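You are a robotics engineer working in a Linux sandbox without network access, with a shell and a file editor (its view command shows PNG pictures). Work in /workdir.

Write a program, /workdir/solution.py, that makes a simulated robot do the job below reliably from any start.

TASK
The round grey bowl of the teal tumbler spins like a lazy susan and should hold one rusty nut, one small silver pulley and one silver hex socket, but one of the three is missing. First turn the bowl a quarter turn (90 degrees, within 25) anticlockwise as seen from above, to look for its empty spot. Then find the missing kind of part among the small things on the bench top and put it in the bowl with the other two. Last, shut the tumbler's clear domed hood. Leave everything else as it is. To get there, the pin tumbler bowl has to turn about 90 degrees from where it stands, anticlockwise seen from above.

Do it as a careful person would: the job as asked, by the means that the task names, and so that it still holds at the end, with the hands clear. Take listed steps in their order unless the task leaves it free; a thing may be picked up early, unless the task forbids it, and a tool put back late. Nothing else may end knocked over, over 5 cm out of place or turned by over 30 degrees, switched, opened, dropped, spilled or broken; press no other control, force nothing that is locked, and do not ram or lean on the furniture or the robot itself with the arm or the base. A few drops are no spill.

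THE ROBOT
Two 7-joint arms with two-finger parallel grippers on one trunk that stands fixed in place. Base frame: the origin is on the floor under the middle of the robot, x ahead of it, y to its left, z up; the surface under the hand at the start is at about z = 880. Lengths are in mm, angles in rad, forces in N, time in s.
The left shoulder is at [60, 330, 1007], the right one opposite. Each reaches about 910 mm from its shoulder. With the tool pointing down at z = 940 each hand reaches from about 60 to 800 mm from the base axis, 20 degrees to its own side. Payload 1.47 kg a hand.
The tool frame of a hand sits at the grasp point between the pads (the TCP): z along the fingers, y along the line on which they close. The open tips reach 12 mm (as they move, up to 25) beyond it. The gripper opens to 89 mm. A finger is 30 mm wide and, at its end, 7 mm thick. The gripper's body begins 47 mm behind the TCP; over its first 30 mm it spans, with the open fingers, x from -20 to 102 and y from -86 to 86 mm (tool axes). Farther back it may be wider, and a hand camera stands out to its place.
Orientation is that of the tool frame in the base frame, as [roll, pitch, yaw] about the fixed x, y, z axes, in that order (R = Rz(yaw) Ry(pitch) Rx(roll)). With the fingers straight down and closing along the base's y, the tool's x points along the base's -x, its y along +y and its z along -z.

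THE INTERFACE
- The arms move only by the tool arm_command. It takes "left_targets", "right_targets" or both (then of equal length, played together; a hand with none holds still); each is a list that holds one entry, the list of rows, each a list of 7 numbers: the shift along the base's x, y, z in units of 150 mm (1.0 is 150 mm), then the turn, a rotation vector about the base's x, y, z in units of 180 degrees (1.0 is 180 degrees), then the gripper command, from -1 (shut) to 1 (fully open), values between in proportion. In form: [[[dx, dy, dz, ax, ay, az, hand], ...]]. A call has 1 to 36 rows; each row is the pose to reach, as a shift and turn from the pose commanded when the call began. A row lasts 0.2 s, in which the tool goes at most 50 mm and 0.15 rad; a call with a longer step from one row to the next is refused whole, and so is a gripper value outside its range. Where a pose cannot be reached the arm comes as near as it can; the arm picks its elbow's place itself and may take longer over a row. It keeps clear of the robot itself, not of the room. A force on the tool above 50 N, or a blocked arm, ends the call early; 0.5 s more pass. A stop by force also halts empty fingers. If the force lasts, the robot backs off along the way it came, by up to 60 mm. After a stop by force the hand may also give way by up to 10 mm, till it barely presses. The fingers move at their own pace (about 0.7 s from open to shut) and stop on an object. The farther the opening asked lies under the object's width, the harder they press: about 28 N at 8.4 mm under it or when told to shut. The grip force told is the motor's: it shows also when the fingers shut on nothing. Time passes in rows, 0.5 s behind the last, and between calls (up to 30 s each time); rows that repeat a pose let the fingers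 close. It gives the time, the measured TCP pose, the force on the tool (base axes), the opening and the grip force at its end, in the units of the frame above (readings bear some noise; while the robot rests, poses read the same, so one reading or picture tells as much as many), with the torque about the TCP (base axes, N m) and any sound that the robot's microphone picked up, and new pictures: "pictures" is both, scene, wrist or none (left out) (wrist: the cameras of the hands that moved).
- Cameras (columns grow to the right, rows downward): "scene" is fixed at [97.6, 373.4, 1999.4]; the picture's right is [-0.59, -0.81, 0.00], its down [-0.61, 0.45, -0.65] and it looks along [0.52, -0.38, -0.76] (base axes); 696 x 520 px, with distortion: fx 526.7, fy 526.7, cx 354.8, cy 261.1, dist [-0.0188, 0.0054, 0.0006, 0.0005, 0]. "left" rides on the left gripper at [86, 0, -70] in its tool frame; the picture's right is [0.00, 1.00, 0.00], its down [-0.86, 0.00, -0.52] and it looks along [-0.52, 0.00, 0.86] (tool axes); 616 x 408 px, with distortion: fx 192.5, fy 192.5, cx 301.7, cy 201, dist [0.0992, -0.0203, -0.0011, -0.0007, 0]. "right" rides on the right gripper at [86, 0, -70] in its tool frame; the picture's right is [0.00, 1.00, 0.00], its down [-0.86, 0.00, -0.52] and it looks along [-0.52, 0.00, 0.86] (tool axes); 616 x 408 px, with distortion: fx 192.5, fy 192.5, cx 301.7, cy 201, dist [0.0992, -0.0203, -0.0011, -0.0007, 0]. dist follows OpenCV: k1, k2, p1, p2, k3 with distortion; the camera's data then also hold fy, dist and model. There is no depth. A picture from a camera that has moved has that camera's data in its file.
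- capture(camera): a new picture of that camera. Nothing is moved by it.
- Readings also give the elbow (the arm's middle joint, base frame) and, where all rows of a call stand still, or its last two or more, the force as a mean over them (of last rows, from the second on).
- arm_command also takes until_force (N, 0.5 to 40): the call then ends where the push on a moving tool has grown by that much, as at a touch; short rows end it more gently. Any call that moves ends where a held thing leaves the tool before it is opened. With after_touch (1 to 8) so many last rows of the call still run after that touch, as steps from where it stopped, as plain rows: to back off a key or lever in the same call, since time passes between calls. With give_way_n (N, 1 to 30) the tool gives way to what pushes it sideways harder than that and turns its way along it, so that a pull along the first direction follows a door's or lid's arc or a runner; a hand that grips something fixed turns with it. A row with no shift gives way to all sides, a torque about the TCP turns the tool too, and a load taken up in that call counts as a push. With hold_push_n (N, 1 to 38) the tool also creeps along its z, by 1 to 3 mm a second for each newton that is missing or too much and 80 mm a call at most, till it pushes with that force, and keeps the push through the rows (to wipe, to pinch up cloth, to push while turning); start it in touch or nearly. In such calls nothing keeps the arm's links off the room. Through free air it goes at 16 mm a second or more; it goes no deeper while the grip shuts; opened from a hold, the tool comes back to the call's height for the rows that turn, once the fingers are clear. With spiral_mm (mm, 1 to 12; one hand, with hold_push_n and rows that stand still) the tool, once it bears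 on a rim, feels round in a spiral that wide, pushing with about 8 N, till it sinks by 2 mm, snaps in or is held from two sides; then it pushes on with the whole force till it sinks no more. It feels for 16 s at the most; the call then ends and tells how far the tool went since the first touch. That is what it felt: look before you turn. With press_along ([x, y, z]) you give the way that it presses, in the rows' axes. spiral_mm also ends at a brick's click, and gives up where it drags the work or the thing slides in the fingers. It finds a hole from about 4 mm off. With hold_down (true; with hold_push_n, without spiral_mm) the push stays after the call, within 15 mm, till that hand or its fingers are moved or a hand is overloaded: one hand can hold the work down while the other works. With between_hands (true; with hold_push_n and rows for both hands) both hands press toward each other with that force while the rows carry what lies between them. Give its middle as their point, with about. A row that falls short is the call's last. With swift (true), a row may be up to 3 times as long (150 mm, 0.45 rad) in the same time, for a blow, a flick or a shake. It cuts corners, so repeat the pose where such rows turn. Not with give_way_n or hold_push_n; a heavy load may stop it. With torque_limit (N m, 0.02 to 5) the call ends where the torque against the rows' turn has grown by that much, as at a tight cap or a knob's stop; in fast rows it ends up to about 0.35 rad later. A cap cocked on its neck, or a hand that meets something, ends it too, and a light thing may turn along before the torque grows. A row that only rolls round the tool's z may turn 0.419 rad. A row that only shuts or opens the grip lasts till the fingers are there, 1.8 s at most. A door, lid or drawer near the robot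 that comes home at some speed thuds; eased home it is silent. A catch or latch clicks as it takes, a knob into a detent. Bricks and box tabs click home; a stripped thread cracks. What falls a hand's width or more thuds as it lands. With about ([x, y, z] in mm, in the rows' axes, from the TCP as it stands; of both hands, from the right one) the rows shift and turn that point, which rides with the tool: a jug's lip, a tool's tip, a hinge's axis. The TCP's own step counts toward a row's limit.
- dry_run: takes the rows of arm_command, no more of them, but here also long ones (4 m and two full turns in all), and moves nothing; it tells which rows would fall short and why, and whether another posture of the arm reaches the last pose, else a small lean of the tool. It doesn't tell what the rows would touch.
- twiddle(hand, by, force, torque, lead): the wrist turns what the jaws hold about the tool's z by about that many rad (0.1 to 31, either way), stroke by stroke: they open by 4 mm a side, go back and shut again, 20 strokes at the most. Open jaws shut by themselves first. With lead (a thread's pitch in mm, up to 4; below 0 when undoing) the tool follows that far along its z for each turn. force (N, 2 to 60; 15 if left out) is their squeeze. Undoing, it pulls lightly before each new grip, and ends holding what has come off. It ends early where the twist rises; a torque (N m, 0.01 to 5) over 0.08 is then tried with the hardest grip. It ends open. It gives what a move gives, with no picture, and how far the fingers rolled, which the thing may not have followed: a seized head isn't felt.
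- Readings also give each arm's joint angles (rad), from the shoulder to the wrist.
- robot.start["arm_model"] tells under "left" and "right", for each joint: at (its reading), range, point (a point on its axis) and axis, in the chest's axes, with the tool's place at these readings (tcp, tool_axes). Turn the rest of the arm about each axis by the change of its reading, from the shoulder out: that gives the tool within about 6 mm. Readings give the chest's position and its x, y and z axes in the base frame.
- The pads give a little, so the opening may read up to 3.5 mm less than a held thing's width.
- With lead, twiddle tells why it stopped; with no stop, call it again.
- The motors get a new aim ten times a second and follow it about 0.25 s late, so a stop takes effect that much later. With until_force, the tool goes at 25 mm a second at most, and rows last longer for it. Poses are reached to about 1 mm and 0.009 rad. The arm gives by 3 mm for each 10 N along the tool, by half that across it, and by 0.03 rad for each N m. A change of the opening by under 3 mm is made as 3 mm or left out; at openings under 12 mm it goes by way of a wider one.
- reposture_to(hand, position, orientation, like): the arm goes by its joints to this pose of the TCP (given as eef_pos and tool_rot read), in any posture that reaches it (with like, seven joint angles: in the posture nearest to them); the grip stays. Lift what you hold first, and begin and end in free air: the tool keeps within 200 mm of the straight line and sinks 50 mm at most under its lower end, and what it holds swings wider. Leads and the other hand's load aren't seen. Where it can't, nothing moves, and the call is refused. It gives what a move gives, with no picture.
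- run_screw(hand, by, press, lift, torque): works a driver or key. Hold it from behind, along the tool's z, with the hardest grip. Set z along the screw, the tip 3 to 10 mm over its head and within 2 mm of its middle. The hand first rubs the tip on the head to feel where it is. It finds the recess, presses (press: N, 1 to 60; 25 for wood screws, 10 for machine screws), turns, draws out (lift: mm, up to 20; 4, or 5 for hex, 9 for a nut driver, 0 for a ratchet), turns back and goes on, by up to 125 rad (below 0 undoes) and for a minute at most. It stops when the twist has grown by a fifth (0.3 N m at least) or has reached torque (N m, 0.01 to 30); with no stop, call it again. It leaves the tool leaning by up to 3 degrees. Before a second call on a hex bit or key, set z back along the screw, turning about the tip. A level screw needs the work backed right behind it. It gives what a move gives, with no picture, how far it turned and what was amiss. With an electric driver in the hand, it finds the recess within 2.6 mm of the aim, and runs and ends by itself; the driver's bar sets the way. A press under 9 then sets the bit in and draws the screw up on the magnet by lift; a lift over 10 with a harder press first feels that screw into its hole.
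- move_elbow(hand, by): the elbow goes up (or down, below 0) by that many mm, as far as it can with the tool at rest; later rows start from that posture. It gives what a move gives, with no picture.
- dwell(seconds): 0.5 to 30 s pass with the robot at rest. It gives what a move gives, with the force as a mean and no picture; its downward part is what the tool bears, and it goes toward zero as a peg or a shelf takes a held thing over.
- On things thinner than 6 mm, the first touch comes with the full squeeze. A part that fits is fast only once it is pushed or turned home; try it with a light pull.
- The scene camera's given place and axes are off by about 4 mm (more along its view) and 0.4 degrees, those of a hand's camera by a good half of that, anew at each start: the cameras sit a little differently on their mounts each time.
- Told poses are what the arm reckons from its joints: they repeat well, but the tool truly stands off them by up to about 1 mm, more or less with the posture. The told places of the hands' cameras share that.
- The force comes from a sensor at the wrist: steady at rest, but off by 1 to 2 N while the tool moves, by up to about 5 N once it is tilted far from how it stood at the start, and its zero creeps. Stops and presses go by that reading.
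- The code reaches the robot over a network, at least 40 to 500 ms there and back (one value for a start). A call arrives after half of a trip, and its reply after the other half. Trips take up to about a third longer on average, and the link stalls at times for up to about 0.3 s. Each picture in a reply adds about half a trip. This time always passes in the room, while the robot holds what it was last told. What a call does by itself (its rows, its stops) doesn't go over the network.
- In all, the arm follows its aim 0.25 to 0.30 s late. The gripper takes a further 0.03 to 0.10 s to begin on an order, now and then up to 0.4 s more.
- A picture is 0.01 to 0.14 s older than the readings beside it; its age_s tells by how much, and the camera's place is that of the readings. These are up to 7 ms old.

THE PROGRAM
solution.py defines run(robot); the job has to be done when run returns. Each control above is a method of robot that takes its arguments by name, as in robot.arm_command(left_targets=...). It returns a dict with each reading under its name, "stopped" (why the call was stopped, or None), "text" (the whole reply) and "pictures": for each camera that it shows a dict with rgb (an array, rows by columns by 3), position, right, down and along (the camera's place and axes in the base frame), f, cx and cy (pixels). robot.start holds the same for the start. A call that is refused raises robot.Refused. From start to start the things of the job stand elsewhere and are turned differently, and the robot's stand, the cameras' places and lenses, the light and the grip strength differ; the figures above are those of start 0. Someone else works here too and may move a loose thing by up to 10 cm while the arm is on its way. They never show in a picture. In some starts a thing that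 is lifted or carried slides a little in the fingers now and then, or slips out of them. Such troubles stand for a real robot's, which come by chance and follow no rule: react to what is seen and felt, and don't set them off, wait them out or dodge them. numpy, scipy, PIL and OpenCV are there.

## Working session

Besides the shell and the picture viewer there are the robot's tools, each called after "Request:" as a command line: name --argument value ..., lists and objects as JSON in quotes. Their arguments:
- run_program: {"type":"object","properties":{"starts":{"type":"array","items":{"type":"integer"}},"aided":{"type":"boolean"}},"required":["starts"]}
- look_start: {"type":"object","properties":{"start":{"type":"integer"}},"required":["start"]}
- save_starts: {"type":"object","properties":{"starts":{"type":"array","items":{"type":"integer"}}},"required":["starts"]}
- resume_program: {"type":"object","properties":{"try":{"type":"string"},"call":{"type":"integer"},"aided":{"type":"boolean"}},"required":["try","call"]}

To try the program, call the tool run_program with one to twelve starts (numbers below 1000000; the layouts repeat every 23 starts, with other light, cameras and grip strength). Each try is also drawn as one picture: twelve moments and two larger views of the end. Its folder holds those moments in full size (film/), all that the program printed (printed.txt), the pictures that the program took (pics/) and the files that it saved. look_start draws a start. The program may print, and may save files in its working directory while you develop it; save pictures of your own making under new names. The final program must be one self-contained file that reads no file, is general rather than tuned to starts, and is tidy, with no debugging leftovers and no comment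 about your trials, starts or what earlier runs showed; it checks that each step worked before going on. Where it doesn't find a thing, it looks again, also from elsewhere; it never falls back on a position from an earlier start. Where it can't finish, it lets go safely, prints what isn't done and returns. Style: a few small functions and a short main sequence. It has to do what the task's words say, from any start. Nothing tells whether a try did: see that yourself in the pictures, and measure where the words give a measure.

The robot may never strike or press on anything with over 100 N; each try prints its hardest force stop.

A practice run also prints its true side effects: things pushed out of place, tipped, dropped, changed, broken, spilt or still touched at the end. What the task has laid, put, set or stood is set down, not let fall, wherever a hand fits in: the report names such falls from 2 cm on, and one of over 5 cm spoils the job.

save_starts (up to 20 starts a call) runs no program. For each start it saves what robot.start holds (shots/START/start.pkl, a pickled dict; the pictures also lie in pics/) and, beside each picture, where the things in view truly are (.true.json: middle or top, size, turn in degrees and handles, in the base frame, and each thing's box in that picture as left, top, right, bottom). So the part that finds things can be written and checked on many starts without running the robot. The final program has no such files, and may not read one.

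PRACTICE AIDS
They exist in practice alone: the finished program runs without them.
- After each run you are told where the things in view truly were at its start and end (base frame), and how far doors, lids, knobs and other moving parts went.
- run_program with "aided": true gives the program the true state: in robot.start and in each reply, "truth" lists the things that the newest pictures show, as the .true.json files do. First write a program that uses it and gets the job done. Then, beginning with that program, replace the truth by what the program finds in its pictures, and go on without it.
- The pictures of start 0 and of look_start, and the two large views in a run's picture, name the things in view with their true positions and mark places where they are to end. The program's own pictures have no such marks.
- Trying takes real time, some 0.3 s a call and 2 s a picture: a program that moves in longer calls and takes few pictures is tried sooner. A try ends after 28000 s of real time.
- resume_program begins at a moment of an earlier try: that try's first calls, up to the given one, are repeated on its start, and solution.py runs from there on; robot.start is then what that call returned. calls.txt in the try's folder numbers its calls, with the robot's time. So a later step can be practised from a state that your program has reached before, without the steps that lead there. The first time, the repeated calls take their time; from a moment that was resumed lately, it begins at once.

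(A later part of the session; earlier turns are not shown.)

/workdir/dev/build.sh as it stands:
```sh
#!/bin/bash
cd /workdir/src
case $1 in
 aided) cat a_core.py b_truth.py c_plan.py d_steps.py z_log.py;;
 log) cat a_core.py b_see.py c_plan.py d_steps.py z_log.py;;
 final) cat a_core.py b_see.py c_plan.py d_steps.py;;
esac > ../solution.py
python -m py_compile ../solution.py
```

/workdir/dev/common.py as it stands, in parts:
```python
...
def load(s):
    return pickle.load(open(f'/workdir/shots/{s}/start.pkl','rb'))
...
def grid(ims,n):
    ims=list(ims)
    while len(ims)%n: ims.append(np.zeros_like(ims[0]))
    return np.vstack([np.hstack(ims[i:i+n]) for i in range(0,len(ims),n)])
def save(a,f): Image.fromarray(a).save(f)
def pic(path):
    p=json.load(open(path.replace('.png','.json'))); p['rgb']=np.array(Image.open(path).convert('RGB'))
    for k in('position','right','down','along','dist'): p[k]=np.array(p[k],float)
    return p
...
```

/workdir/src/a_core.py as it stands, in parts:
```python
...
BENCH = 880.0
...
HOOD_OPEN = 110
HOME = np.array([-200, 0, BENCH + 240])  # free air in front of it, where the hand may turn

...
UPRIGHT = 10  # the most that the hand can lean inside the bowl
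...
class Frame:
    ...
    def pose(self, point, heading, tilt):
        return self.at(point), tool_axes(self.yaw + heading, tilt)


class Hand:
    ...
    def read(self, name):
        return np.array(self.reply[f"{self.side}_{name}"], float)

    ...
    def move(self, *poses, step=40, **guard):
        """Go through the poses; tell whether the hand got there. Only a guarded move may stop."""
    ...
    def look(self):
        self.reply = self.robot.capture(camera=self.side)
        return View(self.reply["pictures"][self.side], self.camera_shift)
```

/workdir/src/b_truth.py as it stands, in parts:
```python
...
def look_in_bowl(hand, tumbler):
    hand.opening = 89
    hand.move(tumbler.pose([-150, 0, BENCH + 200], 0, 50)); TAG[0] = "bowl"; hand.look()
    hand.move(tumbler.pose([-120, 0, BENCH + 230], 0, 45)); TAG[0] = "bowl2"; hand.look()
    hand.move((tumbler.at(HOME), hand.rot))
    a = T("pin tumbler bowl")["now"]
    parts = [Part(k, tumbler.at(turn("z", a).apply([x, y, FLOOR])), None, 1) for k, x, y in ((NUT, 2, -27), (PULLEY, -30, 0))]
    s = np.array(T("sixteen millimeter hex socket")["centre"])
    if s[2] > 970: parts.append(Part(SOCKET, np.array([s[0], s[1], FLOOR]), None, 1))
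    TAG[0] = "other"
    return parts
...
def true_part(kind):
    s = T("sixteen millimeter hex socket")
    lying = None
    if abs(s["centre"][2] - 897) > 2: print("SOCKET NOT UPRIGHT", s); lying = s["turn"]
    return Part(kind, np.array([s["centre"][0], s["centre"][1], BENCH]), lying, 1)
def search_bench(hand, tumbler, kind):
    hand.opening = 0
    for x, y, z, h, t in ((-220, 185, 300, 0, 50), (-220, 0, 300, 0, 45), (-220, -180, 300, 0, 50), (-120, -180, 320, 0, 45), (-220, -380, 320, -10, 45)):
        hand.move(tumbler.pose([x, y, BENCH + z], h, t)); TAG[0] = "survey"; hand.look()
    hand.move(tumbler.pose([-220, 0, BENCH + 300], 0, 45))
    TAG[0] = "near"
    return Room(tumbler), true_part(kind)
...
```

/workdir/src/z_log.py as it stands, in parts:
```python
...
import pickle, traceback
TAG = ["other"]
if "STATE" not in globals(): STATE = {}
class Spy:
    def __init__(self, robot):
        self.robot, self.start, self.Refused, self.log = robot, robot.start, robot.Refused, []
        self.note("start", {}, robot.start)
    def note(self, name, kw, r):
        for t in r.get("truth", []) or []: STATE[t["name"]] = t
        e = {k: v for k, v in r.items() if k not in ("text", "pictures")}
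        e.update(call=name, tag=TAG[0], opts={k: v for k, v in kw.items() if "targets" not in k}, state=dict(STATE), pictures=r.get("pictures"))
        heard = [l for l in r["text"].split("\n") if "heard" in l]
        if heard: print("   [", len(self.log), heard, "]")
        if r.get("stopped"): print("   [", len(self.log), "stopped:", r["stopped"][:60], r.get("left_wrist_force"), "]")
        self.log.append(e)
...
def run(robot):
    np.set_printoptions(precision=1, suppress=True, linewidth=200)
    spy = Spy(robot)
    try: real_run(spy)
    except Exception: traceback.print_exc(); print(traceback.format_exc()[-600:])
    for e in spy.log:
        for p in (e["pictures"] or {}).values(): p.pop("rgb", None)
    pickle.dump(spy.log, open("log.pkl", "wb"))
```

```bash
cd /workdir && cat >> dev/common.py <<'EOF'
def frames(run):
    """[(index, tag, picture, state, entry)] of a logged run"""
    import os
    log=pickle.load(open(f'/workdir/runs/{run}/log.pkl','rb')); out=[]
    for i,e in enumerate(log):
        f=f'/workdir/runs/{run}/pics/{i:03d}_left.png'
        if e['call']=='capture' and os.path.exists(f): out.append((i,e['tag'],pic(f),e['state'],e))
    return out
EOF
python - <<'EOF'
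import sys; sys.path.insert(0,'/workdir/dev')
from common import *
F=frames('007_start3'); print([(f[0],f[1]) for f in F])
d={f[0]:f for f in F}
ims=[d[i][2]['rgb'] for i in (4,6,10,12,55,57)]
ims+= [F[-3][2]['rgb'],F[-4][2]['rgb']]
save(grid(ims,2),'dev/a.png')
EOF
```

```text
[(12, 'bowl2'), (17, 'bowl2'), (46, 'survey'), (52, 'survey'), (57, 'grasp')]Traceback (most recent call last):
  File "<stdin>", line 5, in <module>
KeyError: 4
```

View /workdir/dev/a.png

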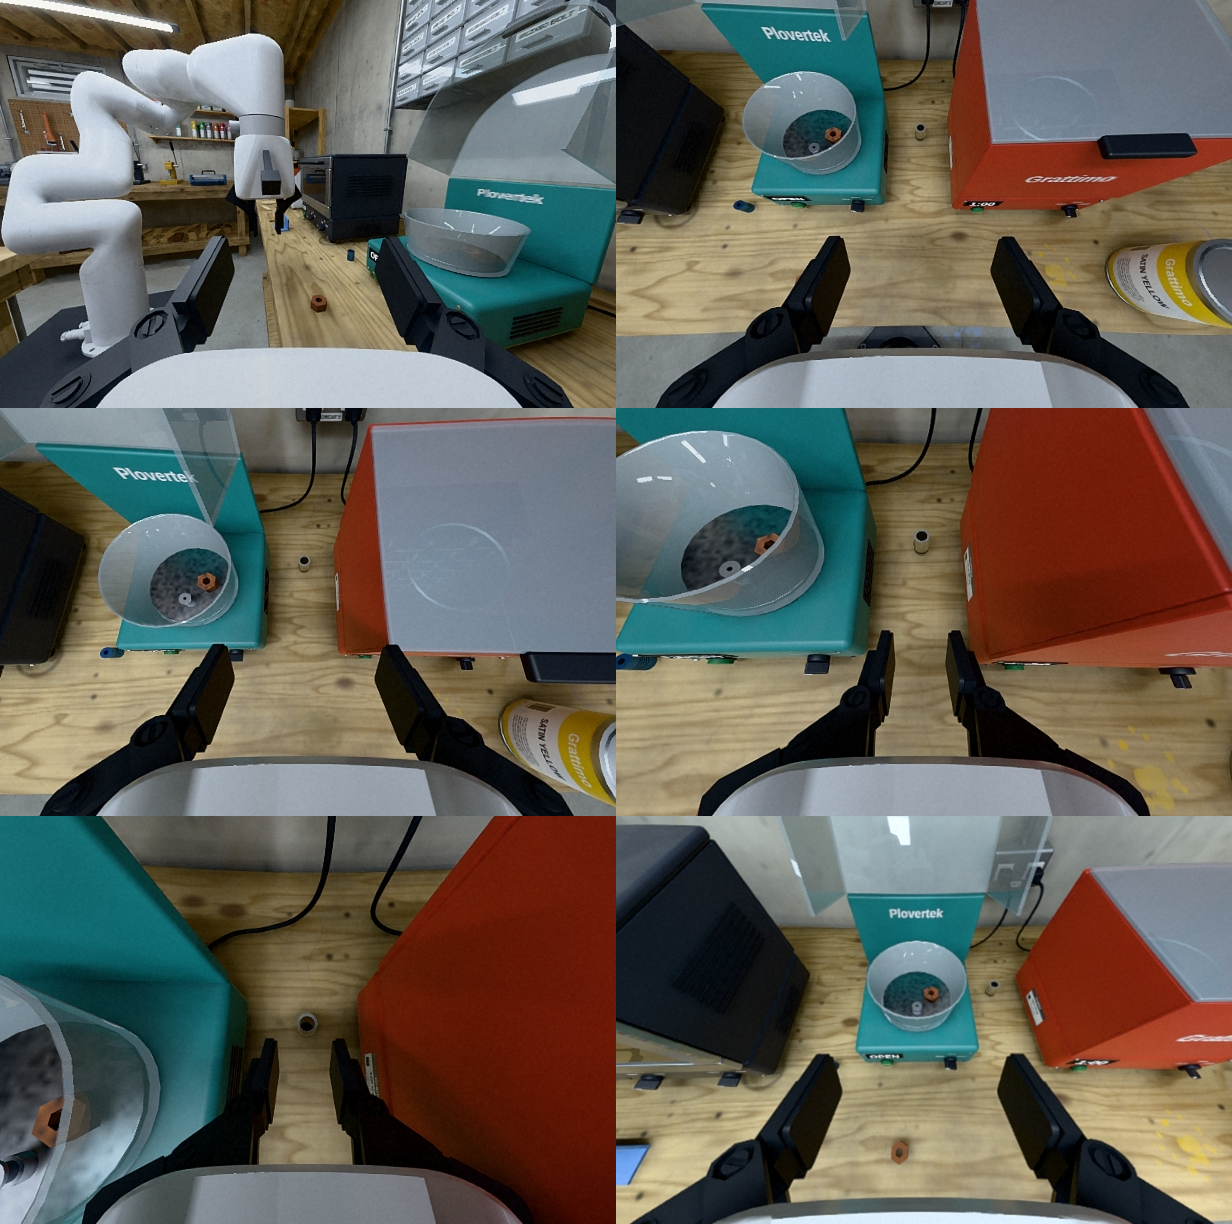

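```bash
cd /workdir && python - <<'EOF'
s=open('dev/common.py').read()
s=s[:s.index('def frames')]+'''def frames(run):
    """[(index, tag, picture, state, entry)] of a logged run"""
    log=pickle.load(open(f'/workdir/runs/{run}/log.pkl','rb'))
    files=sorted(glob.glob(f'/workdir/runs/{run}/pics/*_left.png'))
    es=[(i,e) for i,e in enumerate(log) if 'left' in (e['pictures'] or {})]
    assert len(files)==len(es),(run,len(files),len(es))
    return [(i,e['tag'],pic(f),e['state'],e) for (i,e),f in zip(es,files)]
'''
open('dev/common.py','w').write(s)
import sys; sys.path.insert(0,'/workdir/dev')
from common import *
F=frames('007_start3'); print([(f[0],f[1]) for f in F])
d={f[0]:f for f in F}
ims=[d[i][2]['rgb'] for i in (4,6,10,12,55,57)]
ims+= [F[-3][2]['rgb'],F[-4][2]['rgb']]
save(grid(ims,2),'dev/a.png')
EOF
```

```text
[(0, 'other'), (4, 'cal'), (6, 'tumbler'), (8, 'tumbler'), (10, 'bowl'), (12, 'bowl2'), (15, 'bowl'), (17, 'bowl2'), (26, 'bowl'), (28, 'bowl2'), (37, 'bowl'), (39, 'bowl2'), (42, 'tumbler'), (44, 'survey'), (46, 'survey'), (48, 'survey'), (50, 'survey'), (52, 'survey'), (55, 'near'), (57, 'grasp'), (65, 'bowl'), (67, 'bowl2'), (70, 'survey'), (72, 'survey'), (74, 'survey'), (76, 'survey'), (78, 'survey')]
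```

View /workdir/dev/a.png

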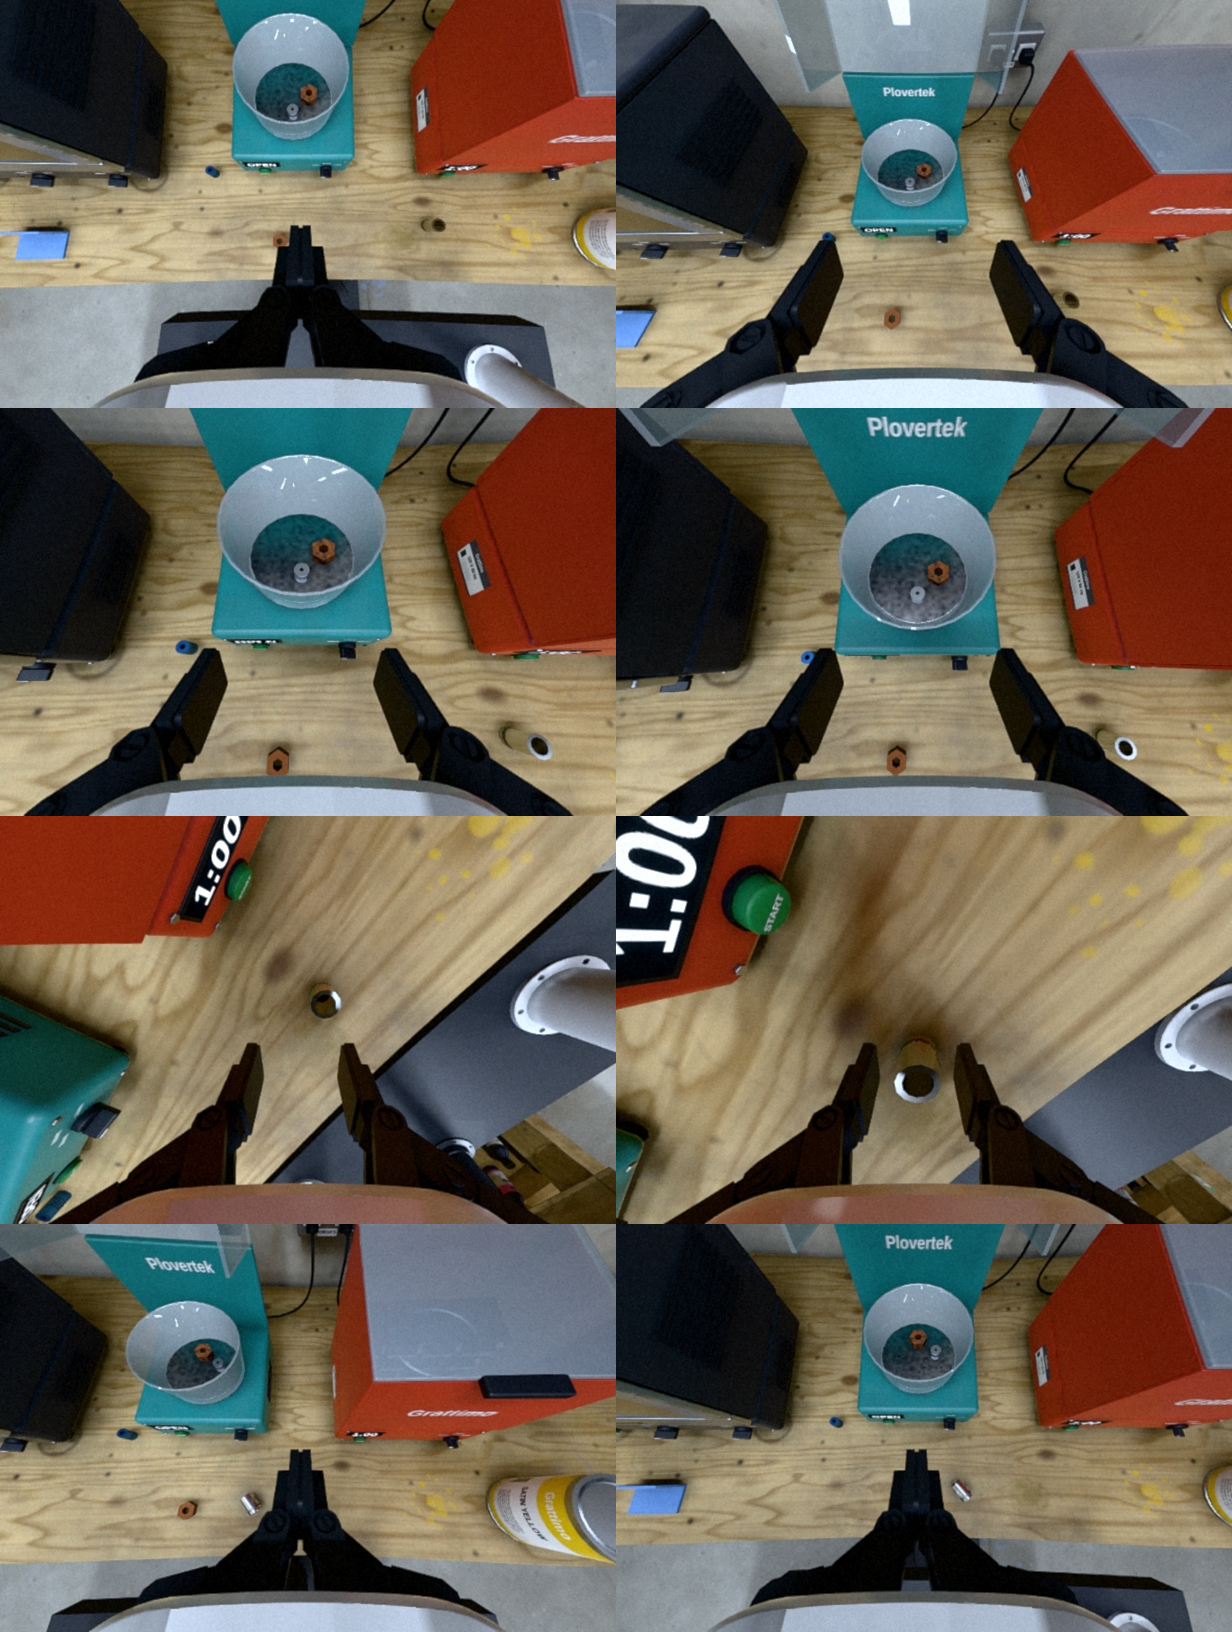

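```bash
cd /workdir && python - <<'EOF'
import re
s=open('src/b_truth.py').read()
s=s.replace('print("SOCKET NOT UPRIGHT", s); lying = s["turn"]','dbg("lying", s); lying = s["yaw"] + 90')
s=s.replace("(-220, -380, 320, -10, 45)","(-220, -340, 300, -40, 50)")
s=s.replace('''    hand.move(tumbler.pose([-150, 0, BENCH + 200], 0, 50)); TAG[0] = "bowl"; hand.look()
    hand.move(tumbler.pose([-120, 0, BENCH + 230], 0, 45)); TAG[0] = "bowl2"; hand.look()
''','''    hand.move(tumbler.pose([-120, 0, BENCH + 230], 0, 45)); TAG[0] = "bowl"; hand.look()
''')
open('src/b_truth.py','w').write(s)
s=open('src/d_steps.py').read()
s=re.sub(r'print\("(?!Trying)', 'dbg("', s)
open('src/d_steps.py','w').write(s)
s=open('src/z_log.py').read()
s=s.replace('TAG = ["other"]','''TAG = ["other"]
NOTES = []
def dbg(*a): NOTES.append(" ".join(str(np.round(x, 1)) if isinstance(x, (float, np.ndarray)) else str(tuple(round(float(v), 1) for v in x)) if isinstance(x, tuple) else str(x) for x in a))
_print = print
def print(*a): _print(*a); dbg("PRINT", *a)''')
s=s.replace('if heard: print(','if heard: dbg(').replace('if r.get("stopped"): print(','if r.get("stopped"): dbg(')
s=s.replace('traceback.print_exc(); print(traceback.format_exc()[-600:])','print("CRASH " + traceback.format_exc()[-150:]); dbg(traceback.format_exc())')
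s+='    open("notes.txt", "w").write("\\n".join(NOTES) + "\\n")\n'
open('src/z_log.py','w').write(s)
s=open('src/a_core.py').read()
s=s.replace("BENCH + 240])","BENCH + 220])")
open('src/a_core.py','w').write(s)
EOF
dev/build.sh aided
```

```text
(no output)
```

Request:
run_program --starts '[20,3,0]' --aided true

```text
start 20: the program ran to its end; ended at 193 s after 95 calls; force stops 0; side effects: none; picture: runs/008_start20/film.png
truly, at the start (base frame, mm): pin tumbler bowl middle [714.0, 80.0, 988.0], turned to -0.0 degrees (shut 0.0, open 360.0); sixteen millimeter hex socket middle [792.0, -105.0, 897.0], turned -153.0 degrees; pin tumbler bowl floor top [714.0, 80.0, 976.0], turned -90.0 degrees; pin tumbler hood middle [816.0, 80.0, 1227.0], turned to 110.0 degrees (shut 0.0, open 110.0); powder coat oven door middle [585.0, 520.0, 1068.0], turned to -0.0 degrees (shut 0.0, open 85.0); settled yellow quart paint can middle [475.0, -500.0, 941.0], turned -90.0 degrees; paint shaker lid middle [709.0, -300.0, 1124.0], turned to -0.0 degrees (shut 0.0, open 110.0); powder coat oven timer dial middle [581.0, 398.0, 924.0], turned to 0.0 degrees (shut 0.0, open 120.0); paint shaker timer dial middle [591.0, -382.0, 924.0], turned to 0.0 degrees (shut 0.0, open 120.0); paint shaker start button middle [596.0, -220.0, 905.0], slid to -0.0 (shut 0.0, open 3.0); powder coat oven heat dial middle [581.0, 520.0, 924.0], turned to 0.0 degrees (shut 0.0, open 120.0); lead screw coupler middle [608.0, 250.0, 892.0], turned 90.0 degrees
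truly, at the end (base frame, mm): pin tumbler bowl middle [714.0, 80.0, 988.0], turned to 89.6 degrees (shut 0.0, open 360.0); sixteen millimeter hex socket middle [694.0, 88.0, 993.0], turned -157.0 degrees; pin tumbler bowl floor top [714.0, 80.0, 976.0], turned 0.0 degrees; pin tumbler hood middle [816.0, 80.0, 1227.0], turned to 110.0 degrees (shut 0.0, open 110.0); size-twelve sixty millimeter bolt drawer middle [940.0, 122.0, 1356.0], slid to 0.0 (shut 0.0, open 115.0); size-twelve twenty millimeter bolt drawer middle [940.0, 122.0, 1422.0], slid to 0.0 (shut 0.0, open 115.0); size-twelve fifty millimeter bolt drawer middle [940.0, 227.0, 1356.0], slid to 0.0 (shut 0.0, open 115.0); size-ten thirty millimeter bolt drawer middle [940.0, 122.0, 1488.0], slid to 0.0 (shut 0.0, open 115.0); size-ten sixty millimeter bolt drawer middle [940.0, 227.0, 1422.0], slid to 0.0 (shut 0.0, open 115.0); size-ten twenty millimeter bolt drawer middle [940.0, 227.0, 1488.0], slid to 0.0 (shut 0.0, open 115.0); size-eight forty millimeter bolt drawer middle [940.0, 122.0, 1554.0], slid to 0.0 (shut 0.0, open 115.0); belt pulley middle [714.0, 50.0, 984.0], turned 180.0 degrees; size-twelve forty millimeter bolt drawer middle [940.0, 332.0, 1356.0], slid to 0.0 (shut 0.0, open 115.0); size-eight thirty millimeter bolt drawer middle [940.0, 227.0, 1554.0], slid to 0.0 (shut 0.0, open 115.0); size-ten fifty millimeter bolt drawer middle [940.0, 332.0, 1422.0], slid to 0.0 (shut 0.0, open 115.0); size-six fifty millimeter bolt drawer middle [940.0, 122.0, 1620.0], slid to 0.0 (shut 0.0, open 115.0)
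truly, parts that move: pin tumbler bowl turns from 0 (shut) to 360 (open) degrees: -0 at the start, -1.4 to 89.7 on the way, 89.6 at the end; pin tumbler hood turns from 0 (shut) to 110 (open) degrees: 110 at the start, 110 to 110 on the way, 110 at the end; powder coat oven door turns from 0 (shut) to 85 (open) degrees: -0 at the start, -0 to -0 on the way, -0 at the end; paint shaker lid turns from 0 (shut) to 110 (open) degrees: -0 at the start, -0 to -0 on the way, -0 at the end; powder coat oven timer dial turns from 0 (shut) to 120 (open) degrees: 0 at the start, 0 to 0 on the way, 0 at the end; paint shaker timer dial turns from 0 (shut) to 120 (open) degrees: 0 at the start, 0 to 0 on the way, 0 at the end; paint shaker start button slides from 0 (shut) to 3 (open) mm: -0 at the start, -0 to -0 on the way, -0 at the end; powder coat oven heat dial turns from 0 (shut) to 120 (open) degrees: 0 at the start, 0 to 0 on the way, 0 at the end
CRASH ^^^^^^^^
  File "solution.py", line 118, in move
    raise Failure("the arm fell short of its aim")
<run_path>.Failure: the arm fell short of its aim

start 3: the program ran to its end; ended at 272 s after 150 calls; force stops 0; side effects: none; picture: runs/008_start3/film.png
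truly, at the start (base frame, mm): pin tumbler bowl middle [614.0, 130.0, 988.0], turned to -0.0 degrees (shut 0.0, open 360.0); sixteen millimeter hex socket middle [397.0, -139.0, 897.0], turned -30.0 degrees; pin tumbler bowl floor top [614.0, 130.0, 976.0], turned -90.0 degrees; pin tumbler hood middle [716.0, 130.0, 1227.0], turned to 110.0 degrees (shut 0.0, open 110.0); paint shaker lid middle [609.0, -250.0, 1124.0], turned to -0.0 degrees (shut 0.0, open 110.0); settled yellow quart paint can middle [375.0, -450.0, 941.0], turned -90.0 degrees; powder coat oven door middle [485.0, 570.0, 1068.0], turned to -0.0 degrees (shut 0.0, open 85.0); paint shaker timer dial middle [491.0, -332.0, 924.0], turned to 0.0 degrees (shut 0.0, open 120.0); powder coat oven timer dial middle [481.0, 448.0, 924.0], turned to 0.0 degrees (shut 0.0, open 120.0); paint shaker cradle middle [614.0, -250.0, 998.0], slid to -0.0 (shut -30.0, open 30.0); lead screw coupler middle [508.0, 300.0, 892.0], turned 90.0 degrees; pin tumbler start button middle [506.0, 190.0, 905.0], slid to -0.0 (shut 0.0, open 3.0); paint shaker start button middle [496.0, -170.0, 905.0], slid to -0.0 (shut 0.0, open 3.0); belt pulley middle [584.0, 130.0, 984.0], turned 90.0 degrees; powder coat oven heat dial middle [481.0, 570.0, 924.0], turned to 0.0 degrees (shut 0.0, open 120.0); paint shaker middle [620.0, -250.0, 1000.0], turned -90.0 degrees
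truly, at the end (base frame, mm): pin tumbler bowl middle [614.0, 130.0, 988.0], turned to 91.1 degrees (shut 0.0, open 360.0); sixteen millimeter hex socket middle [593.0, 140.0, 989.0], turned 66.0 degrees; pin tumbler bowl floor top [614.0, 130.0, 976.0], turned 1.0 degrees; pin tumbler hood middle [602.0, 130.0, 1054.0], turned to -0.0 degrees (shut 0.0, open 110.0); pin tumbler timer dial middle [501.0, 68.0, 924.0], turned to 0.0 degrees (shut 0.0, open 120.0); pin tumbler start button middle [506.0, 190.0, 905.0], slid to -0.0 (shut 0.0, open 3.0); lead screw coupler middle [508.0, 300.0, 892.0], turned 90.0 degrees; pin tumbler middle [620.0, 130.0, 990.0], turned -90.0 degrees; settled yellow quart paint can middle [375.0, -450.0, 941.0], turned -90.0 degrees; powder coat oven timer dial middle [481.0, 448.0, 924.0], turned to 0.0 degrees (shut 0.0, open 120.0); frothy silicone cup middle [365.0, -730.0, 920.0], turned 90.0 degrees; paint shaker start button middle [496.0, -170.0, 905.0], slid to -0.0 (shut 0.0, open 3.0)
truly, parts that move: pin tumbler bowl turns from 0 (shut) to 360 (open) degrees: -0 at the start, -0.2 to 91.1 on the way, 91.1 at the end; pin tumbler hood turns from 0 (shut) to 110 (open) degrees: 110 at the start, -0 to 110 on the way, -0 at the end; paint shaker lid turns from 0 (shut) to 110 (open) degrees: -0 at the start, -0 to -0 on the way, -0 at the end; powder coat oven door turns from 0 (shut) to 85 (open) degrees: -0 at the start, -0 to -0 on the way, -0 at the end; paint shaker timer dial turns from 0 (shut) to 120 (open) degrees: 0 at the start, 0 to 0 on the way, 0 at the end; powder coat oven timer dial turns from 0 (shut) to 120 (open) degrees: 0 at the start, 0 to 0 on the way, 0 at the end; paint shaker cradle slides from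 -30 (shut) to 30 (open) mm: -0 at the start, -0 to -0 on the way, -0 at the end; pin tumbler start button slides from 0 (shut) to 3 (open) mm: -0 at the start, -0 to -0 on the way, -0 at the end
Trying again: stopped in row 6 (left hand): the held thing left the tool; the commanded pose is now the measured one
Trying again: stopped in row 21 (left hand): the held thing left the tool; the commanded pose is now the measured one

start 0: the program ran to its end; ended at 216 s after 105 calls; force stops 0; side effects: none; picture: runs/008_start0/film.png
truly, at the start (base frame, mm): pin tumbler bowl middle [614.0, 130.0, 988.0], turned to -0.0 degrees (shut 0.0, open 360.0); sixteen millimeter hex socket middle [581.0, -27.0, 897.0], turned -98.0 degrees; pin tumbler bowl floor top [614.0, 130.0, 976.0], turned -90.0 degrees; pin tumbler hood middle [716.0, 130.0, 1227.0], turned to 110.0 degrees (shut 0.0, open 110.0); paint shaker lid middle [609.0, -250.0, 1124.0], turned to -0.0 degrees (shut 0.0, open 110.0); settled yellow quart paint can middle [375.0, -450.0, 941.0], turned -90.0 degrees; powder coat oven door middle [485.0, 570.0, 1068.0], turned to -0.0 degrees (shut 0.0, open 85.0); paint shaker timer dial middle [491.0, -332.0, 924.0], turned to 0.0 degrees (shut 0.0, open 120.0); powder coat oven timer dial middle [481.0, 448.0, 924.0], turned to 0.0 degrees (shut 0.0, open 120.0); paint shaker cradle middle [614.0, -250.0, 998.0], slid to -0.0 (shut -30.0, open 30.0); lead screw coupler middle [508.0, 300.0, 892.0], turned 90.0 degrees; pin tumbler start button middle [506.0, 190.0, 905.0], slid to -0.0 (shut 0.0, open 3.0); paint shaker start button middle [496.0, -170.0, 905.0], slid to -0.0 (shut 0.0, open 3.0); belt pulley middle [584.0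, 130.0, 984.0], turned 90.0 degrees; powder coat oven heat dial middle [481.0, 570.0, 924.0], turned to 0.0 degrees (shut 0.0, open 120.0); paint shaker middle [620.0, -250.0, 1000.0], turned -90.0 degrees
truly, at the end (base frame, mm): pin tumbler bowl middle [614.0, 130.0, 988.0], turned to 90.8 degrees (shut 0.0, open 360.0); sixteen millimeter hex socket middle [593.0, 140.0, 993.0], turned -170.0 degrees; pin tumbler hood middle [603.0, 130.0, 1054.0], turned to -0.0 degrees (shut 0.0, open 110.0); pin tumbler timer dial middle [501.0, 68.0, 924.0], turned to 0.0 degrees (shut 0.0, open 120.0); pin tumbler start button middle [506.0, 190.0, 905.0], slid to -0.0 (shut 0.0, open 3.0); belt pulley middle [614.0, 100.0, 984.0], turned -179.0 degrees; pin tumbler middle [620.0, 130.0, 990.0], turned -90.0 degrees; lead screw coupler middle [508.0, 300.0, 892.0], turned 90.0 degrees; settled yellow quart paint can middle [375.0, -450.0, 941.0], turned -90.0 degrees; frothy silicone cup middle [365.0, -730.0, 920.0], turned 90.0 degrees; powder coat oven timer dial middle [481.0, 448.0, 924.0], turned to 0.0 degrees (shut 0.0, open 120.0); paint shaker start button middle [496.0, -170.0, 905.0], slid to -0.0 (shut 0.0, open 3.0)
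truly, parts that move: pin tumbler bowl turns from 0 (shut) to 360 (open) degrees: -0 at the start, -0.5 to 90.8 on the way, 90.8 at the end; pin tumbler hood turns from 0 (shut) to 110 (open) degrees: 110 at the start, -0 to 110 on the way, -0 at the end; paint shaker lid turns from 0 (shut) to 110 (open) degrees: -0 at the start, -0 to -0 on the way, -0 at the end; powder coat oven door turns from 0 (shut) to 85 (open) degrees: -0 at the start, -0 to -0 on the way, -0 at the end; paint shaker timer dial turns from 0 (shut) to 120 (open) degrees: 0 at the start, 0 to 0 on the way, 0 at the end; powder coat oven timer dial turns from 0 (shut) to 120 (open) degrees: 0 at the start, 0 to 0 on the way, 0 at the end; paint shaker cradle slides from -30 (shut) to 30 (open) mm: -0 at the start, -0 to -0 on the way, -0 at the end; pin tumbler start button slides from 0 (shut) to 3 (open) mm: -0 at the start, -0 to -0 on the way, -0 at the end
```

```bash
cd /workdir && for r in runs/008*; do echo $r; cat $r/notes.txt | cut -c1-200; done
```

```text
runs/008_start0
grasp [579. -29. 916.] (48.0, 10.0, 37.0, 6.4) route 25 7.6
shift [0. 0. 0.]
width 25.0 28.0 [ 0.3 -0.2 -0.1]
place [ -23.   10. 1012.] (-24.0, 10.0, 43.0, 9.7)
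   [ 55 stopped: stopped in row 11 (left hand): the force on the tool changed [-0.3, 0.2, 0.3] ]
touched down at [ 0.4  0.7 -0.1] [-0.3  0.2  0.3] 25.0
hood 110.0
tab 69.8 17.0 [ 0.8  1.4 -2.1] [ 0.5 -0.  -0.2  1.6 -1.1  0.4  1.2]
swung 69.8 16.9 [ 3.3  1.  -2.1] [ 0.6 -0.4 -0.   2.4 -2.5  1.1  2.5]
hood 73.3
tab 69.8 16.9 [ 1.2  0.1 -1.2] [ 1.  -0.4 -0.3  1.9 -0.8  0.9  0.9]
swung 69.8 17.5 [ 0.4  2.7 -0.6] [ 0.7 -0.6 -0.   2.7 -2.1  0.9  2.3]
hood 36.7
tab 69.8 17.0 [-0.9  3.3 -0.6] [ 1.1 -0.5 -0.3  2.2 -0.7  1.   1. ]
swung 69.8 16.7 [ 0.1  3.4 -0.3] [ 0.8 -0.4 -0.2  2.7 -1.9  0.7  2.2]
   [ 98 stopped: stopped in row 18 (left hand): the force on the tool changed [-0.1, 3.0, -0.6] ]
home [-0.7  0.1  0.2] [-0.1  3.  -0.6]
hood -0.0
runs/008_start20
grasp [ 781. -104.  916.] (-6.0, 50.0, 31.0, 3.8) route 33 3.8
shift [0. 0. 0.]
width 24.7 20.3 [ 2.4 -1.6 -0.5]
   [ 54 stopped: stopped in row 11 (left hand): the force on the tool changed [2.3, -1.4, -0.4] ]
touched down at [ 0.6  0.1 -0.5] [ 2.3 -1.4 -0.4] 24.7
grasp [492. -49. 916.] (-20.0, 10.0, 49.0, 13.0) route 16 66.7
shift [0. 0. 0.]
width 25.2 19.6 [0.8 0.  0. ]
place [ -23.   10. 1012.] (-24.0, 10.0, 43.2, 9.6)
   [ 81 stopped: stopped in row 10 (left hand): the force on the tool changed [0.6, 0.4, 0.0] ]
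touched down at [0.4 0.1 0.2] [0.6 0.4 0. ] 25.2
hood 110.0
PRINT CRASH ^^^^^^^^
  File "solution.py", line 118, in move
    raise Failure("the arm fell short of its aim")
<run_path>.Failure: the arm fell short of its aim

Traceback (most recent call last):
  File "solution.py", line 492, in run
    try: real_run(spy)
         ~~~~~~~~^^^^^
  File "solution.py", line 461, in run
    shut_hood(hand, tumbler)
    ~~~~~~~~~^^^^^^^^^^^^^^^
  File "solution.py", line 446, in shut_hood
    stroke_hood(hand, tumbler, angle)
    ~~~~~~~~~~~^^^^^^^^^^^^^^^^^^^^^^
  File "solution.py", line 425, in stroke_hood
    hand.move(before)
    ~~~~~~~~~^^^^^^^^
  File "solution.py", line 118, in move
    raise Failure("the arm fell short of its aim")
<run_path>.Failure: the arm fell short of its aim

runs/008_start3
grasp [ 395. -137.  916.] (-54.0, 10.0, 49.0, 13.0) route 26 34.8
shift [0. 0. 0.]
width 25.3 26.2 [-0.1 -0.1  0.4]
   [ 51 stopped: stopped in row 6 (left hand): the held thing left the tool;  [0.4, -0.3, 0.5] ]
PRINT Trying again: stopped in row 6 (left hand): the held thing left the tool; the commanded pose is now the measured one
lying {'name': 'sixteen millimeter hex socket', 'centre': [423.0, -117.0, 893.0], 'size': [25.0, 25.0, 34.0], 'yaw': -50.0, 'tilt': 90, 'foot_top_z': [876.0, 909.0]}
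grasp [ 421. -119.  910.] (40.0, 10.0, 49.0, 13.0) route 25 32.4
lying {'name': 'sixteen millimeter hex socket', 'centre': [423.0, -117.0, 893.0], 'size': [25.0, 25.0, 34.0], 'yaw': -50.0, 'tilt': 90, 'foot_top_z': [876.0, 909.0]}
shift [0. 0. 0.]
width 25.3 25.3 [ 0.  -0.1  0.5]
place [ -23.   10. 1006.] (-24.0, 10.0, 37.3, 6.3)
   [ 74 ['heard: thud'] ]
   [ 74 stopped: stopped in row 21 (left hand): the held thing left the tool; [0.2, -0.3, 0.7] ]
PRINT Trying again: stopped in row 21 (left hand): the held thing left the tool; the commanded pose is now the measured one
lying {'name': 'sixteen millimeter hex socket', 'centre': [397.0, 118.0, 893.0], 'size': [25.0, 25.0, 34.0], 'yaw': 110.0, 'tilt': 90, 'foot_top_z': [875.0, 910.0]}
grasp [395. 117. 910.] (20.0, 10.0, 49.0, 13.0) route 13 47.8
lying {'name': 'sixteen millimeter hex socket', 'centre': [397.0, 118.0, 893.0], 'size': [25.0, 25.0, 34.0], 'yaw': 110.0, 'tilt': 90, 'foot_top_z': [875.0, 910.0]}
shift [0. 0. 0.]
width 24.9 25.8 [0.1 0.  0.7]
place [ -23.   10. 1006.] (-24.0, 10.0, 36.9, 6.4)
   [ 100 stopped: stopped in row 11 (left hand): the force on the tool changed [0.0, -0.1, 0.9] ]
touched down at [-0.   0.1  0.4] [ 0.  -0.1  0.9] 24.9
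hood 110.0
tab 70.0 18.2 [-1.7 -2.1  0.5] [-0.2 -0.   0.6  1.6 -1.1  0.4  1.2]
swung 70.0 18.3 [ 0.6 -2.4  0.7] [-0.1 -0.5  0.6  2.4 -2.5  0.9  2.8]
hood 73.4
tab 70.0 18.7 [-1.4 -1.8  0.8] [ 0.5 -0.4  0.   1.9 -0.6  0.8  0.8]
swung 70.0 18.1 [-0.8 -4.2  1.8] [ 0.1 -0.7  0.5  2.6 -2.1  0.6  2.5]
hood 36.8
tab 70.0 18.3 [-0.7 -2.   0.5] [ 0.7 -0.5 -0.1  2.2 -0.5  0.9  0.8]
swung 70.0 18.7 [ 1.5 -3.5  2.7] [ 0.2 -0.4  0.3  2.6 -1.9  0.5  2.3]
   [ 143 stopped: stopped in row 18 (left hand): the force on the tool changed [-0.6, -0.2, 2.3] ]
home [ 0.7 -0.6 -0.9] [-0.6 -0.2  2.3]
hood -0.0
```

```bash
cd /workdir && cat > dev/show.py <<'EOF'
import pickle, sys, numpy as np
np.set_printoptions(precision=2,suppress=True,linewidth=200)
log=pickle.load(open(f'/workdir/runs/{sys.argv[1]}/log.pkl','rb'))
for i in range(int(sys.argv[2]),min(int(sys.argv[3]),len(log))):
    e=log[i]
    if 'left_eef_pos' in e and e['call']!='capture': print(i,e['call'][:3],e['tag'],e['time_s'],np.round(e['left_eef_pos']),np.array(e['left_tool_rot']),np.array(e['left_joint angles']),np.round(e['left_elbow']),e['left_grip_width'],e['left_wrist_force'],(e['stopped'] or '')[:70])
EOF
python dev/show.py 008_start20 86 99; echo; python dev/show.py 008_start0 62 105; grep -n "left_targets\|joint" runs/004_start2/printed.txt | head -0; grep "left to" runs/005_start20/printed.txt | tail -6 | cut -c1-220
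```

```text
87 arm bowl 182.0 [ 513.   80. 1100.] [ 3.14 -0.79  0.01] [ 2.39  0.87 -2.02  2.24  0.73  0.64  0.07] [ -61.  152. 1212.] 88.8 [2.3, -0.9, -0.9] 
88 arm other 183.3 [ 513.   80. 1180.] [-3.13 -1.05 -0.  ] [ 2.42  0.98 -2.1   2.24  0.75  0.5   0.05] [ -81.  145. 1193.] 88.8 [2.8, -1.3, -1.4] 
90 arm tumbler 185.5 [ 453.   80. 1180.] [ 0.03 -1.48  3.12] [ 2.55  1.14 -1.8   2.61  1.02 -0.35  0.14] [-129.  143. 1141.] 88.8 [4.5, -1.9, -1.1] 
92 arm hood 187.9 [ 454.  -40. 1180.] [ 0.03 -1.49 -2.82] [ 1.86  0.9  -1.09  1.39  2.16 -1.14 -1.25] [  34.   82. 1170.] 88.8 [3.7, -1.8, -2.2] 
94 arm hood2 190.0 [ 454.   80. 1180.] [ 3.12 -1.39  0.03] [ 2.81  0.53 -1.91  2.24  1.84 -0.63 -1.1 ] [ -50.  240. 1269.] 88.8 [4.1, -1.6, -1.1] 
95 arm tab 192.7 [ 676.   80. 1336.] [ 3.13 -1.4   0.02] [ 0.76  0.66 -0.4   0.43  2.63 -0.87 -2.46] [ 232.  194. 1208.] 88.8 [4.0, -2.2, -1.0] 

62 arm other 136.6 [ 413.  129. 1180.] [-3.14 -1.04 -0.01] [ 0.81 -0.78 -0.01  2.48 -0.98  0.84  1.24] [ -56.  452. 1253.] 88.9 [0.8, -0.3, -1.6] 
64 arm tumbler 139.0 [ 353.  130. 1180.] [-0.   -1.49  3.14] [ 0.62 -1.07  0.36  2.84 -1.61  0.77  1.98] [-142.  451. 1189.] 88.9 [0.6, -0.6, -1.7] 
66 arm hood 141.2 [ 354.   10. 1180.] [-0.03 -1.49 -2.77] [ 0.18 -0.39  1.12  2.25 -1.32  1.48  2.05] [ -36.  299. 1287.] 88.9 [0.4, -0.5, -1.8] 
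68 arm hood2 143.3 [ 353.  129. 1179.] [-3.12 -1.39 -0.02] [ 0.7  -1.05  0.24  2.75 -1.25  0.78  1.59] [-122.  468. 1198.] 88.9 [0.9, -1.1, -1.1] 
69 arm tab 146.8 [ 618.  129. 1364.] [-3.13 -1.39 -0.01] [ 0.56 -0.2  -0.14  1.77 -1.2   0.46  1.21] [  58.  340. 1304.] 88.9 [0.9, -0.6, -1.6] 
71 arm tab 150.6 [ 678.  129. 1354.] [-3.13 -1.39 -0.01] [ 0.53 -0.02 -0.18  1.62 -1.15  0.37  1.18] [ 105.  315. 1301.] 88.9 [1.1, -0.5, -1.9] 
72 arm tab 152.6 [ 678.  130. 1354.] [-3.13 -1.39 -0.01] [ 0.53 -0.02 -0.18  1.62 -1.15  0.37  1.18] [ 105.  315. 1301.] 69.8 [0.8, 1.4, -2.1] 
73 arm tab 156.7 [ 535.  130. 1279.] [ 0.01 -1.1   3.13] [ 0.62 -0.41 -0.02  2.42 -2.53  1.08  2.52] [   5.  370. 1297.] 69.8 [3.3, 1.0, -2.1] 
74 arm tab 158.8 [ 534.  130. 1279.] [ 0.   -1.1   3.14] [ 0.62 -0.41 -0.01  2.42 -2.53  1.08  2.51] [   4.  370. 1297.] 88.9 [0.7, -1.3, -2.1] 
75 arm tab 160.9 [ 463.  129. 1243.] [ 0.   -1.1   3.14] [ 0.67 -0.59  0.09  2.66 -2.4   1.18  2.47] [ -37.  400. 1279.] 88.9 [0.5, -1.0, -1.9] 
76 arm tab 162.6 [ 354.  129. 1179.] [-0.04 -1.48 -3.1 ] [ 0.84 -1.01  0.23  2.85 -1.67  0.97  1.97] [ -96.  487. 1206.] 88.9 [0.7, -0.8, -2.4] 
78 arm hood 165.6 [ 353.    9. 1180.] [-0.04 -1.49 -2.75] [ 0.61 -0.21  0.79  2.25 -1.44  1.68  2.08] [  20.  313. 1301.] 88.9 [0.9, -0.4, -2.2] 
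80 arm hood2 167.9 [ 353.  130. 1180.] [ 3.14 -1.39 -0.  ] [ 0.89 -1.01  0.14  2.74 -1.34  0.93  1.64] [ -85.  497. 1206.] 88.9 [1.5, -0.1, -1.7] 
81 arm tab 169.7 [ 486.  130. 1321.] [-3.14 -0.96 -0.01] [ 1.02 -0.48 -0.24  1.87 -0.83  1.09  0.91] [  23.  414. 1290.] 88.9 [0.6, 0.0, -0.7] 
83 arm tab 173.9 [ 536.  130. 1287.] [-3.14 -0.96 -0.  ] [ 0.99 -0.4  -0.33  1.9  -0.83  0.92  0.91] [  38.  395. 1297.] 88.9 [1.0, -0.4, -1.2] 
84 arm tab 175.7 [ 536.  130. 1287.] [-3.14 -0.96 -0.  ] [ 0.99 -0.4  -0.33  1.9  -0.84  0.92  0.91] [  37.  396. 1296.] 69.8 [1.2, 0.1, -1.2] 
85 arm tab 179.8 [ 460.  130. 1141.] [ 0.1  -1.54  3.04] [ 0.75 -0.63 -0.    2.7  -2.08  0.89  2.27] [ -36.  419. 1274.] 69.8 [0.4, 2.7, -0.6] 
86 arm tab 181.7 [ 460.  130. 1140.] [ 0.06 -1.54  3.08] [ 0.75 -0.63  0.    2.7  -2.08  0.89  2.26] [ -36.  419. 1274.] 88.9 [1.3, -0.8, -1.3] 
87 arm tab 183.9 [ 381.  129. 1138.] [ 0.06 -1.54  3.08] [ 0.83 -0.89  0.17  2.86 -1.77  0.96  2.1 ] [ -79.  467. 1232.] 88.9 [1.2, -0.8, -1.8] 
88 arm tab 185.2 [ 354.  129. 1181.] [ 0.01 -1.49  3.13] [ 0.86 -1.01  0.23  2.84 -1.67  0.98  1.96] [ -93.  489. 1207.] 88.9 [1.0, -1.0, -1.6] 
90 arm hood 187.6 [ 354.    9. 1180.] [-0.02 -1.48 -2.78] [ 0.63 -0.2   0.77  2.25 -1.44  1.68  2.09] [  21.  313. 1302.] 88.9 [0.9, -0.6, -2.1] 
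92 arm hood2 189.8 [ 354.  129. 1180.] [-3.14 -1.39 -0.01] [ 0.9  -1.01  0.14  2.73 -1.35  0.93  1.64] [ -83.  497. 1207.] 88.9 [1.0, -0.7, -0.9] 
93 arm tab 192.0 [ 427.  128. 1194.] [-3.14 -0.66 -0.01] [ 1.07 -0.6  -0.24  2.13 -0.67  1.18  0.96] [  12.  444. 1278.] 88.9 [0.7, 0.3, -1.2] 
95 arm tab 195.9 [ 464.  129. 1147.] [-3.14 -0.66 -0.01] [ 1.06 -0.53 -0.34  2.21 -0.72  1.01  0.98] [  24.  432. 1284.] 88.9 [0.9, -0.2, -0.9] 
96 arm tab 197.8 [ 464.  130. 1147.] [-3.14 -0.66 -0.  ] [ 1.06 -0.53 -0.34  2.21 -0.71  1.01  0.98] [  24.  432. 1284.] 69.8 [-0.9, 3.3, -0.6] 
97 arm tab 201.8 [ 476.  130. 1010.] [ 3.12 -1.2   0.02] [ 0.78 -0.42 -0.16  2.66 -1.93  0.66  2.21] [  15.  387. 1296.] 69.8 [0.1, 3.4, -0.3] 
98 arm tab 206.2 [487. 130. 985.] [-3.14 -1.31  0.  ] [ 0.8  -0.3  -0.14  2.69 -2.14  0.81  2.47] [  39.  362. 1302.] 69.8 [-0.1, 3.0, -0.6] stopped in row 18 (left hand): the force on the tool changed by as muc
99 arm tab 208.3 [487. 130. 985.] [-3.13 -1.31  0.  ] [ 0.8  -0.3  -0.14  2.68 -2.14  0.81  2.47] [  39.  362. 1302.] 88.9 [1.2, -0.6, -1.5] 
100 arm tab 209.6 [ 410.  129. 1005.] [ 3.13 -1.32  0.01] [ 0.86 -0.6   0.    2.88 -1.86  0.87  2.29] [ -20.  422. 1279.] 88.9 [1.0, -0.8, -1.3] 
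101 arm tab 211.5 [ 354.  129. 1180.] [-0.04 -1.48 -3.11] [ 0.91 -1.    0.19  2.85 -1.71  1.02  1.97] [ -83.  496. 1209.] 88.9 [0.8, -1.2, -1.8] 
103 arm hood 213.6 [ 354.    8. 1181.] [-0.01 -1.48 -2.78] [ 0.71 -0.18  0.69  2.24 -1.46  1.71  2.09] [  29.  313. 1303.] 88.9 [0.4, -1.4, -2.0] 
left to [ 330  330 1200] err [0.1 0.8 0.5] rot err 0.01 F [ 2.  -0.8 -0.5] q [ 0.789 -1.274 -0.223  2.419 -0.625  1.388  0.576] elbow [-119.   526.1 1142. ] t 28.8
left to [ 514.   80. 1180.] err [ 0.1 -0.2 -0.1] rot err 0.005 F [ 2.6 -1.9 -0.6] q [ 0.682 -0.384 -0.024  2.213 -1.059  0.658  1.311] elbow [  14.1  369.  1298.2] t 69.2
left to [ 604.   80. 1385.] err [ 0.4  0.2 -0.4] rot err 0.007 F [ 3.6 -2.1 -1. ] q [ 0.581 -0.15  -0.033  1.665 -1.169  0.59   1.192] elbow [  68.1  326.7 1305. ] t 71.5
left to [ 722.   80. 1364.] err [-0.7  0.2  1. ] rot err 0.005 F [ 3.5 -2.1 -0.7] q [ 0.489  0.206 -0.094  1.328 -1.059  0.445  1.108] elbow [ 161.   282.  1283.1] t 73.8
left to [ 781.   80. 1354.] err [ 0.2  0.1 -0.4] rot err 0.004 F [ 3.3 -2.3 -0.6] q [ 0.421  0.435 -0.073  1.061 -0.929  0.429  0.979] elbow [ 218.   264.  1250.9] t 76.1
left to [ 508.   74. 1045.] err [ 0.6  1.4 -0.5] rot err None F [ 2.7 -1.7 -0.7] q [ 0.595 -0.269  0.014  2.395 -1.302  0.494  1.644] elbow [  37.   344.8 1303. ] t 106.0
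```

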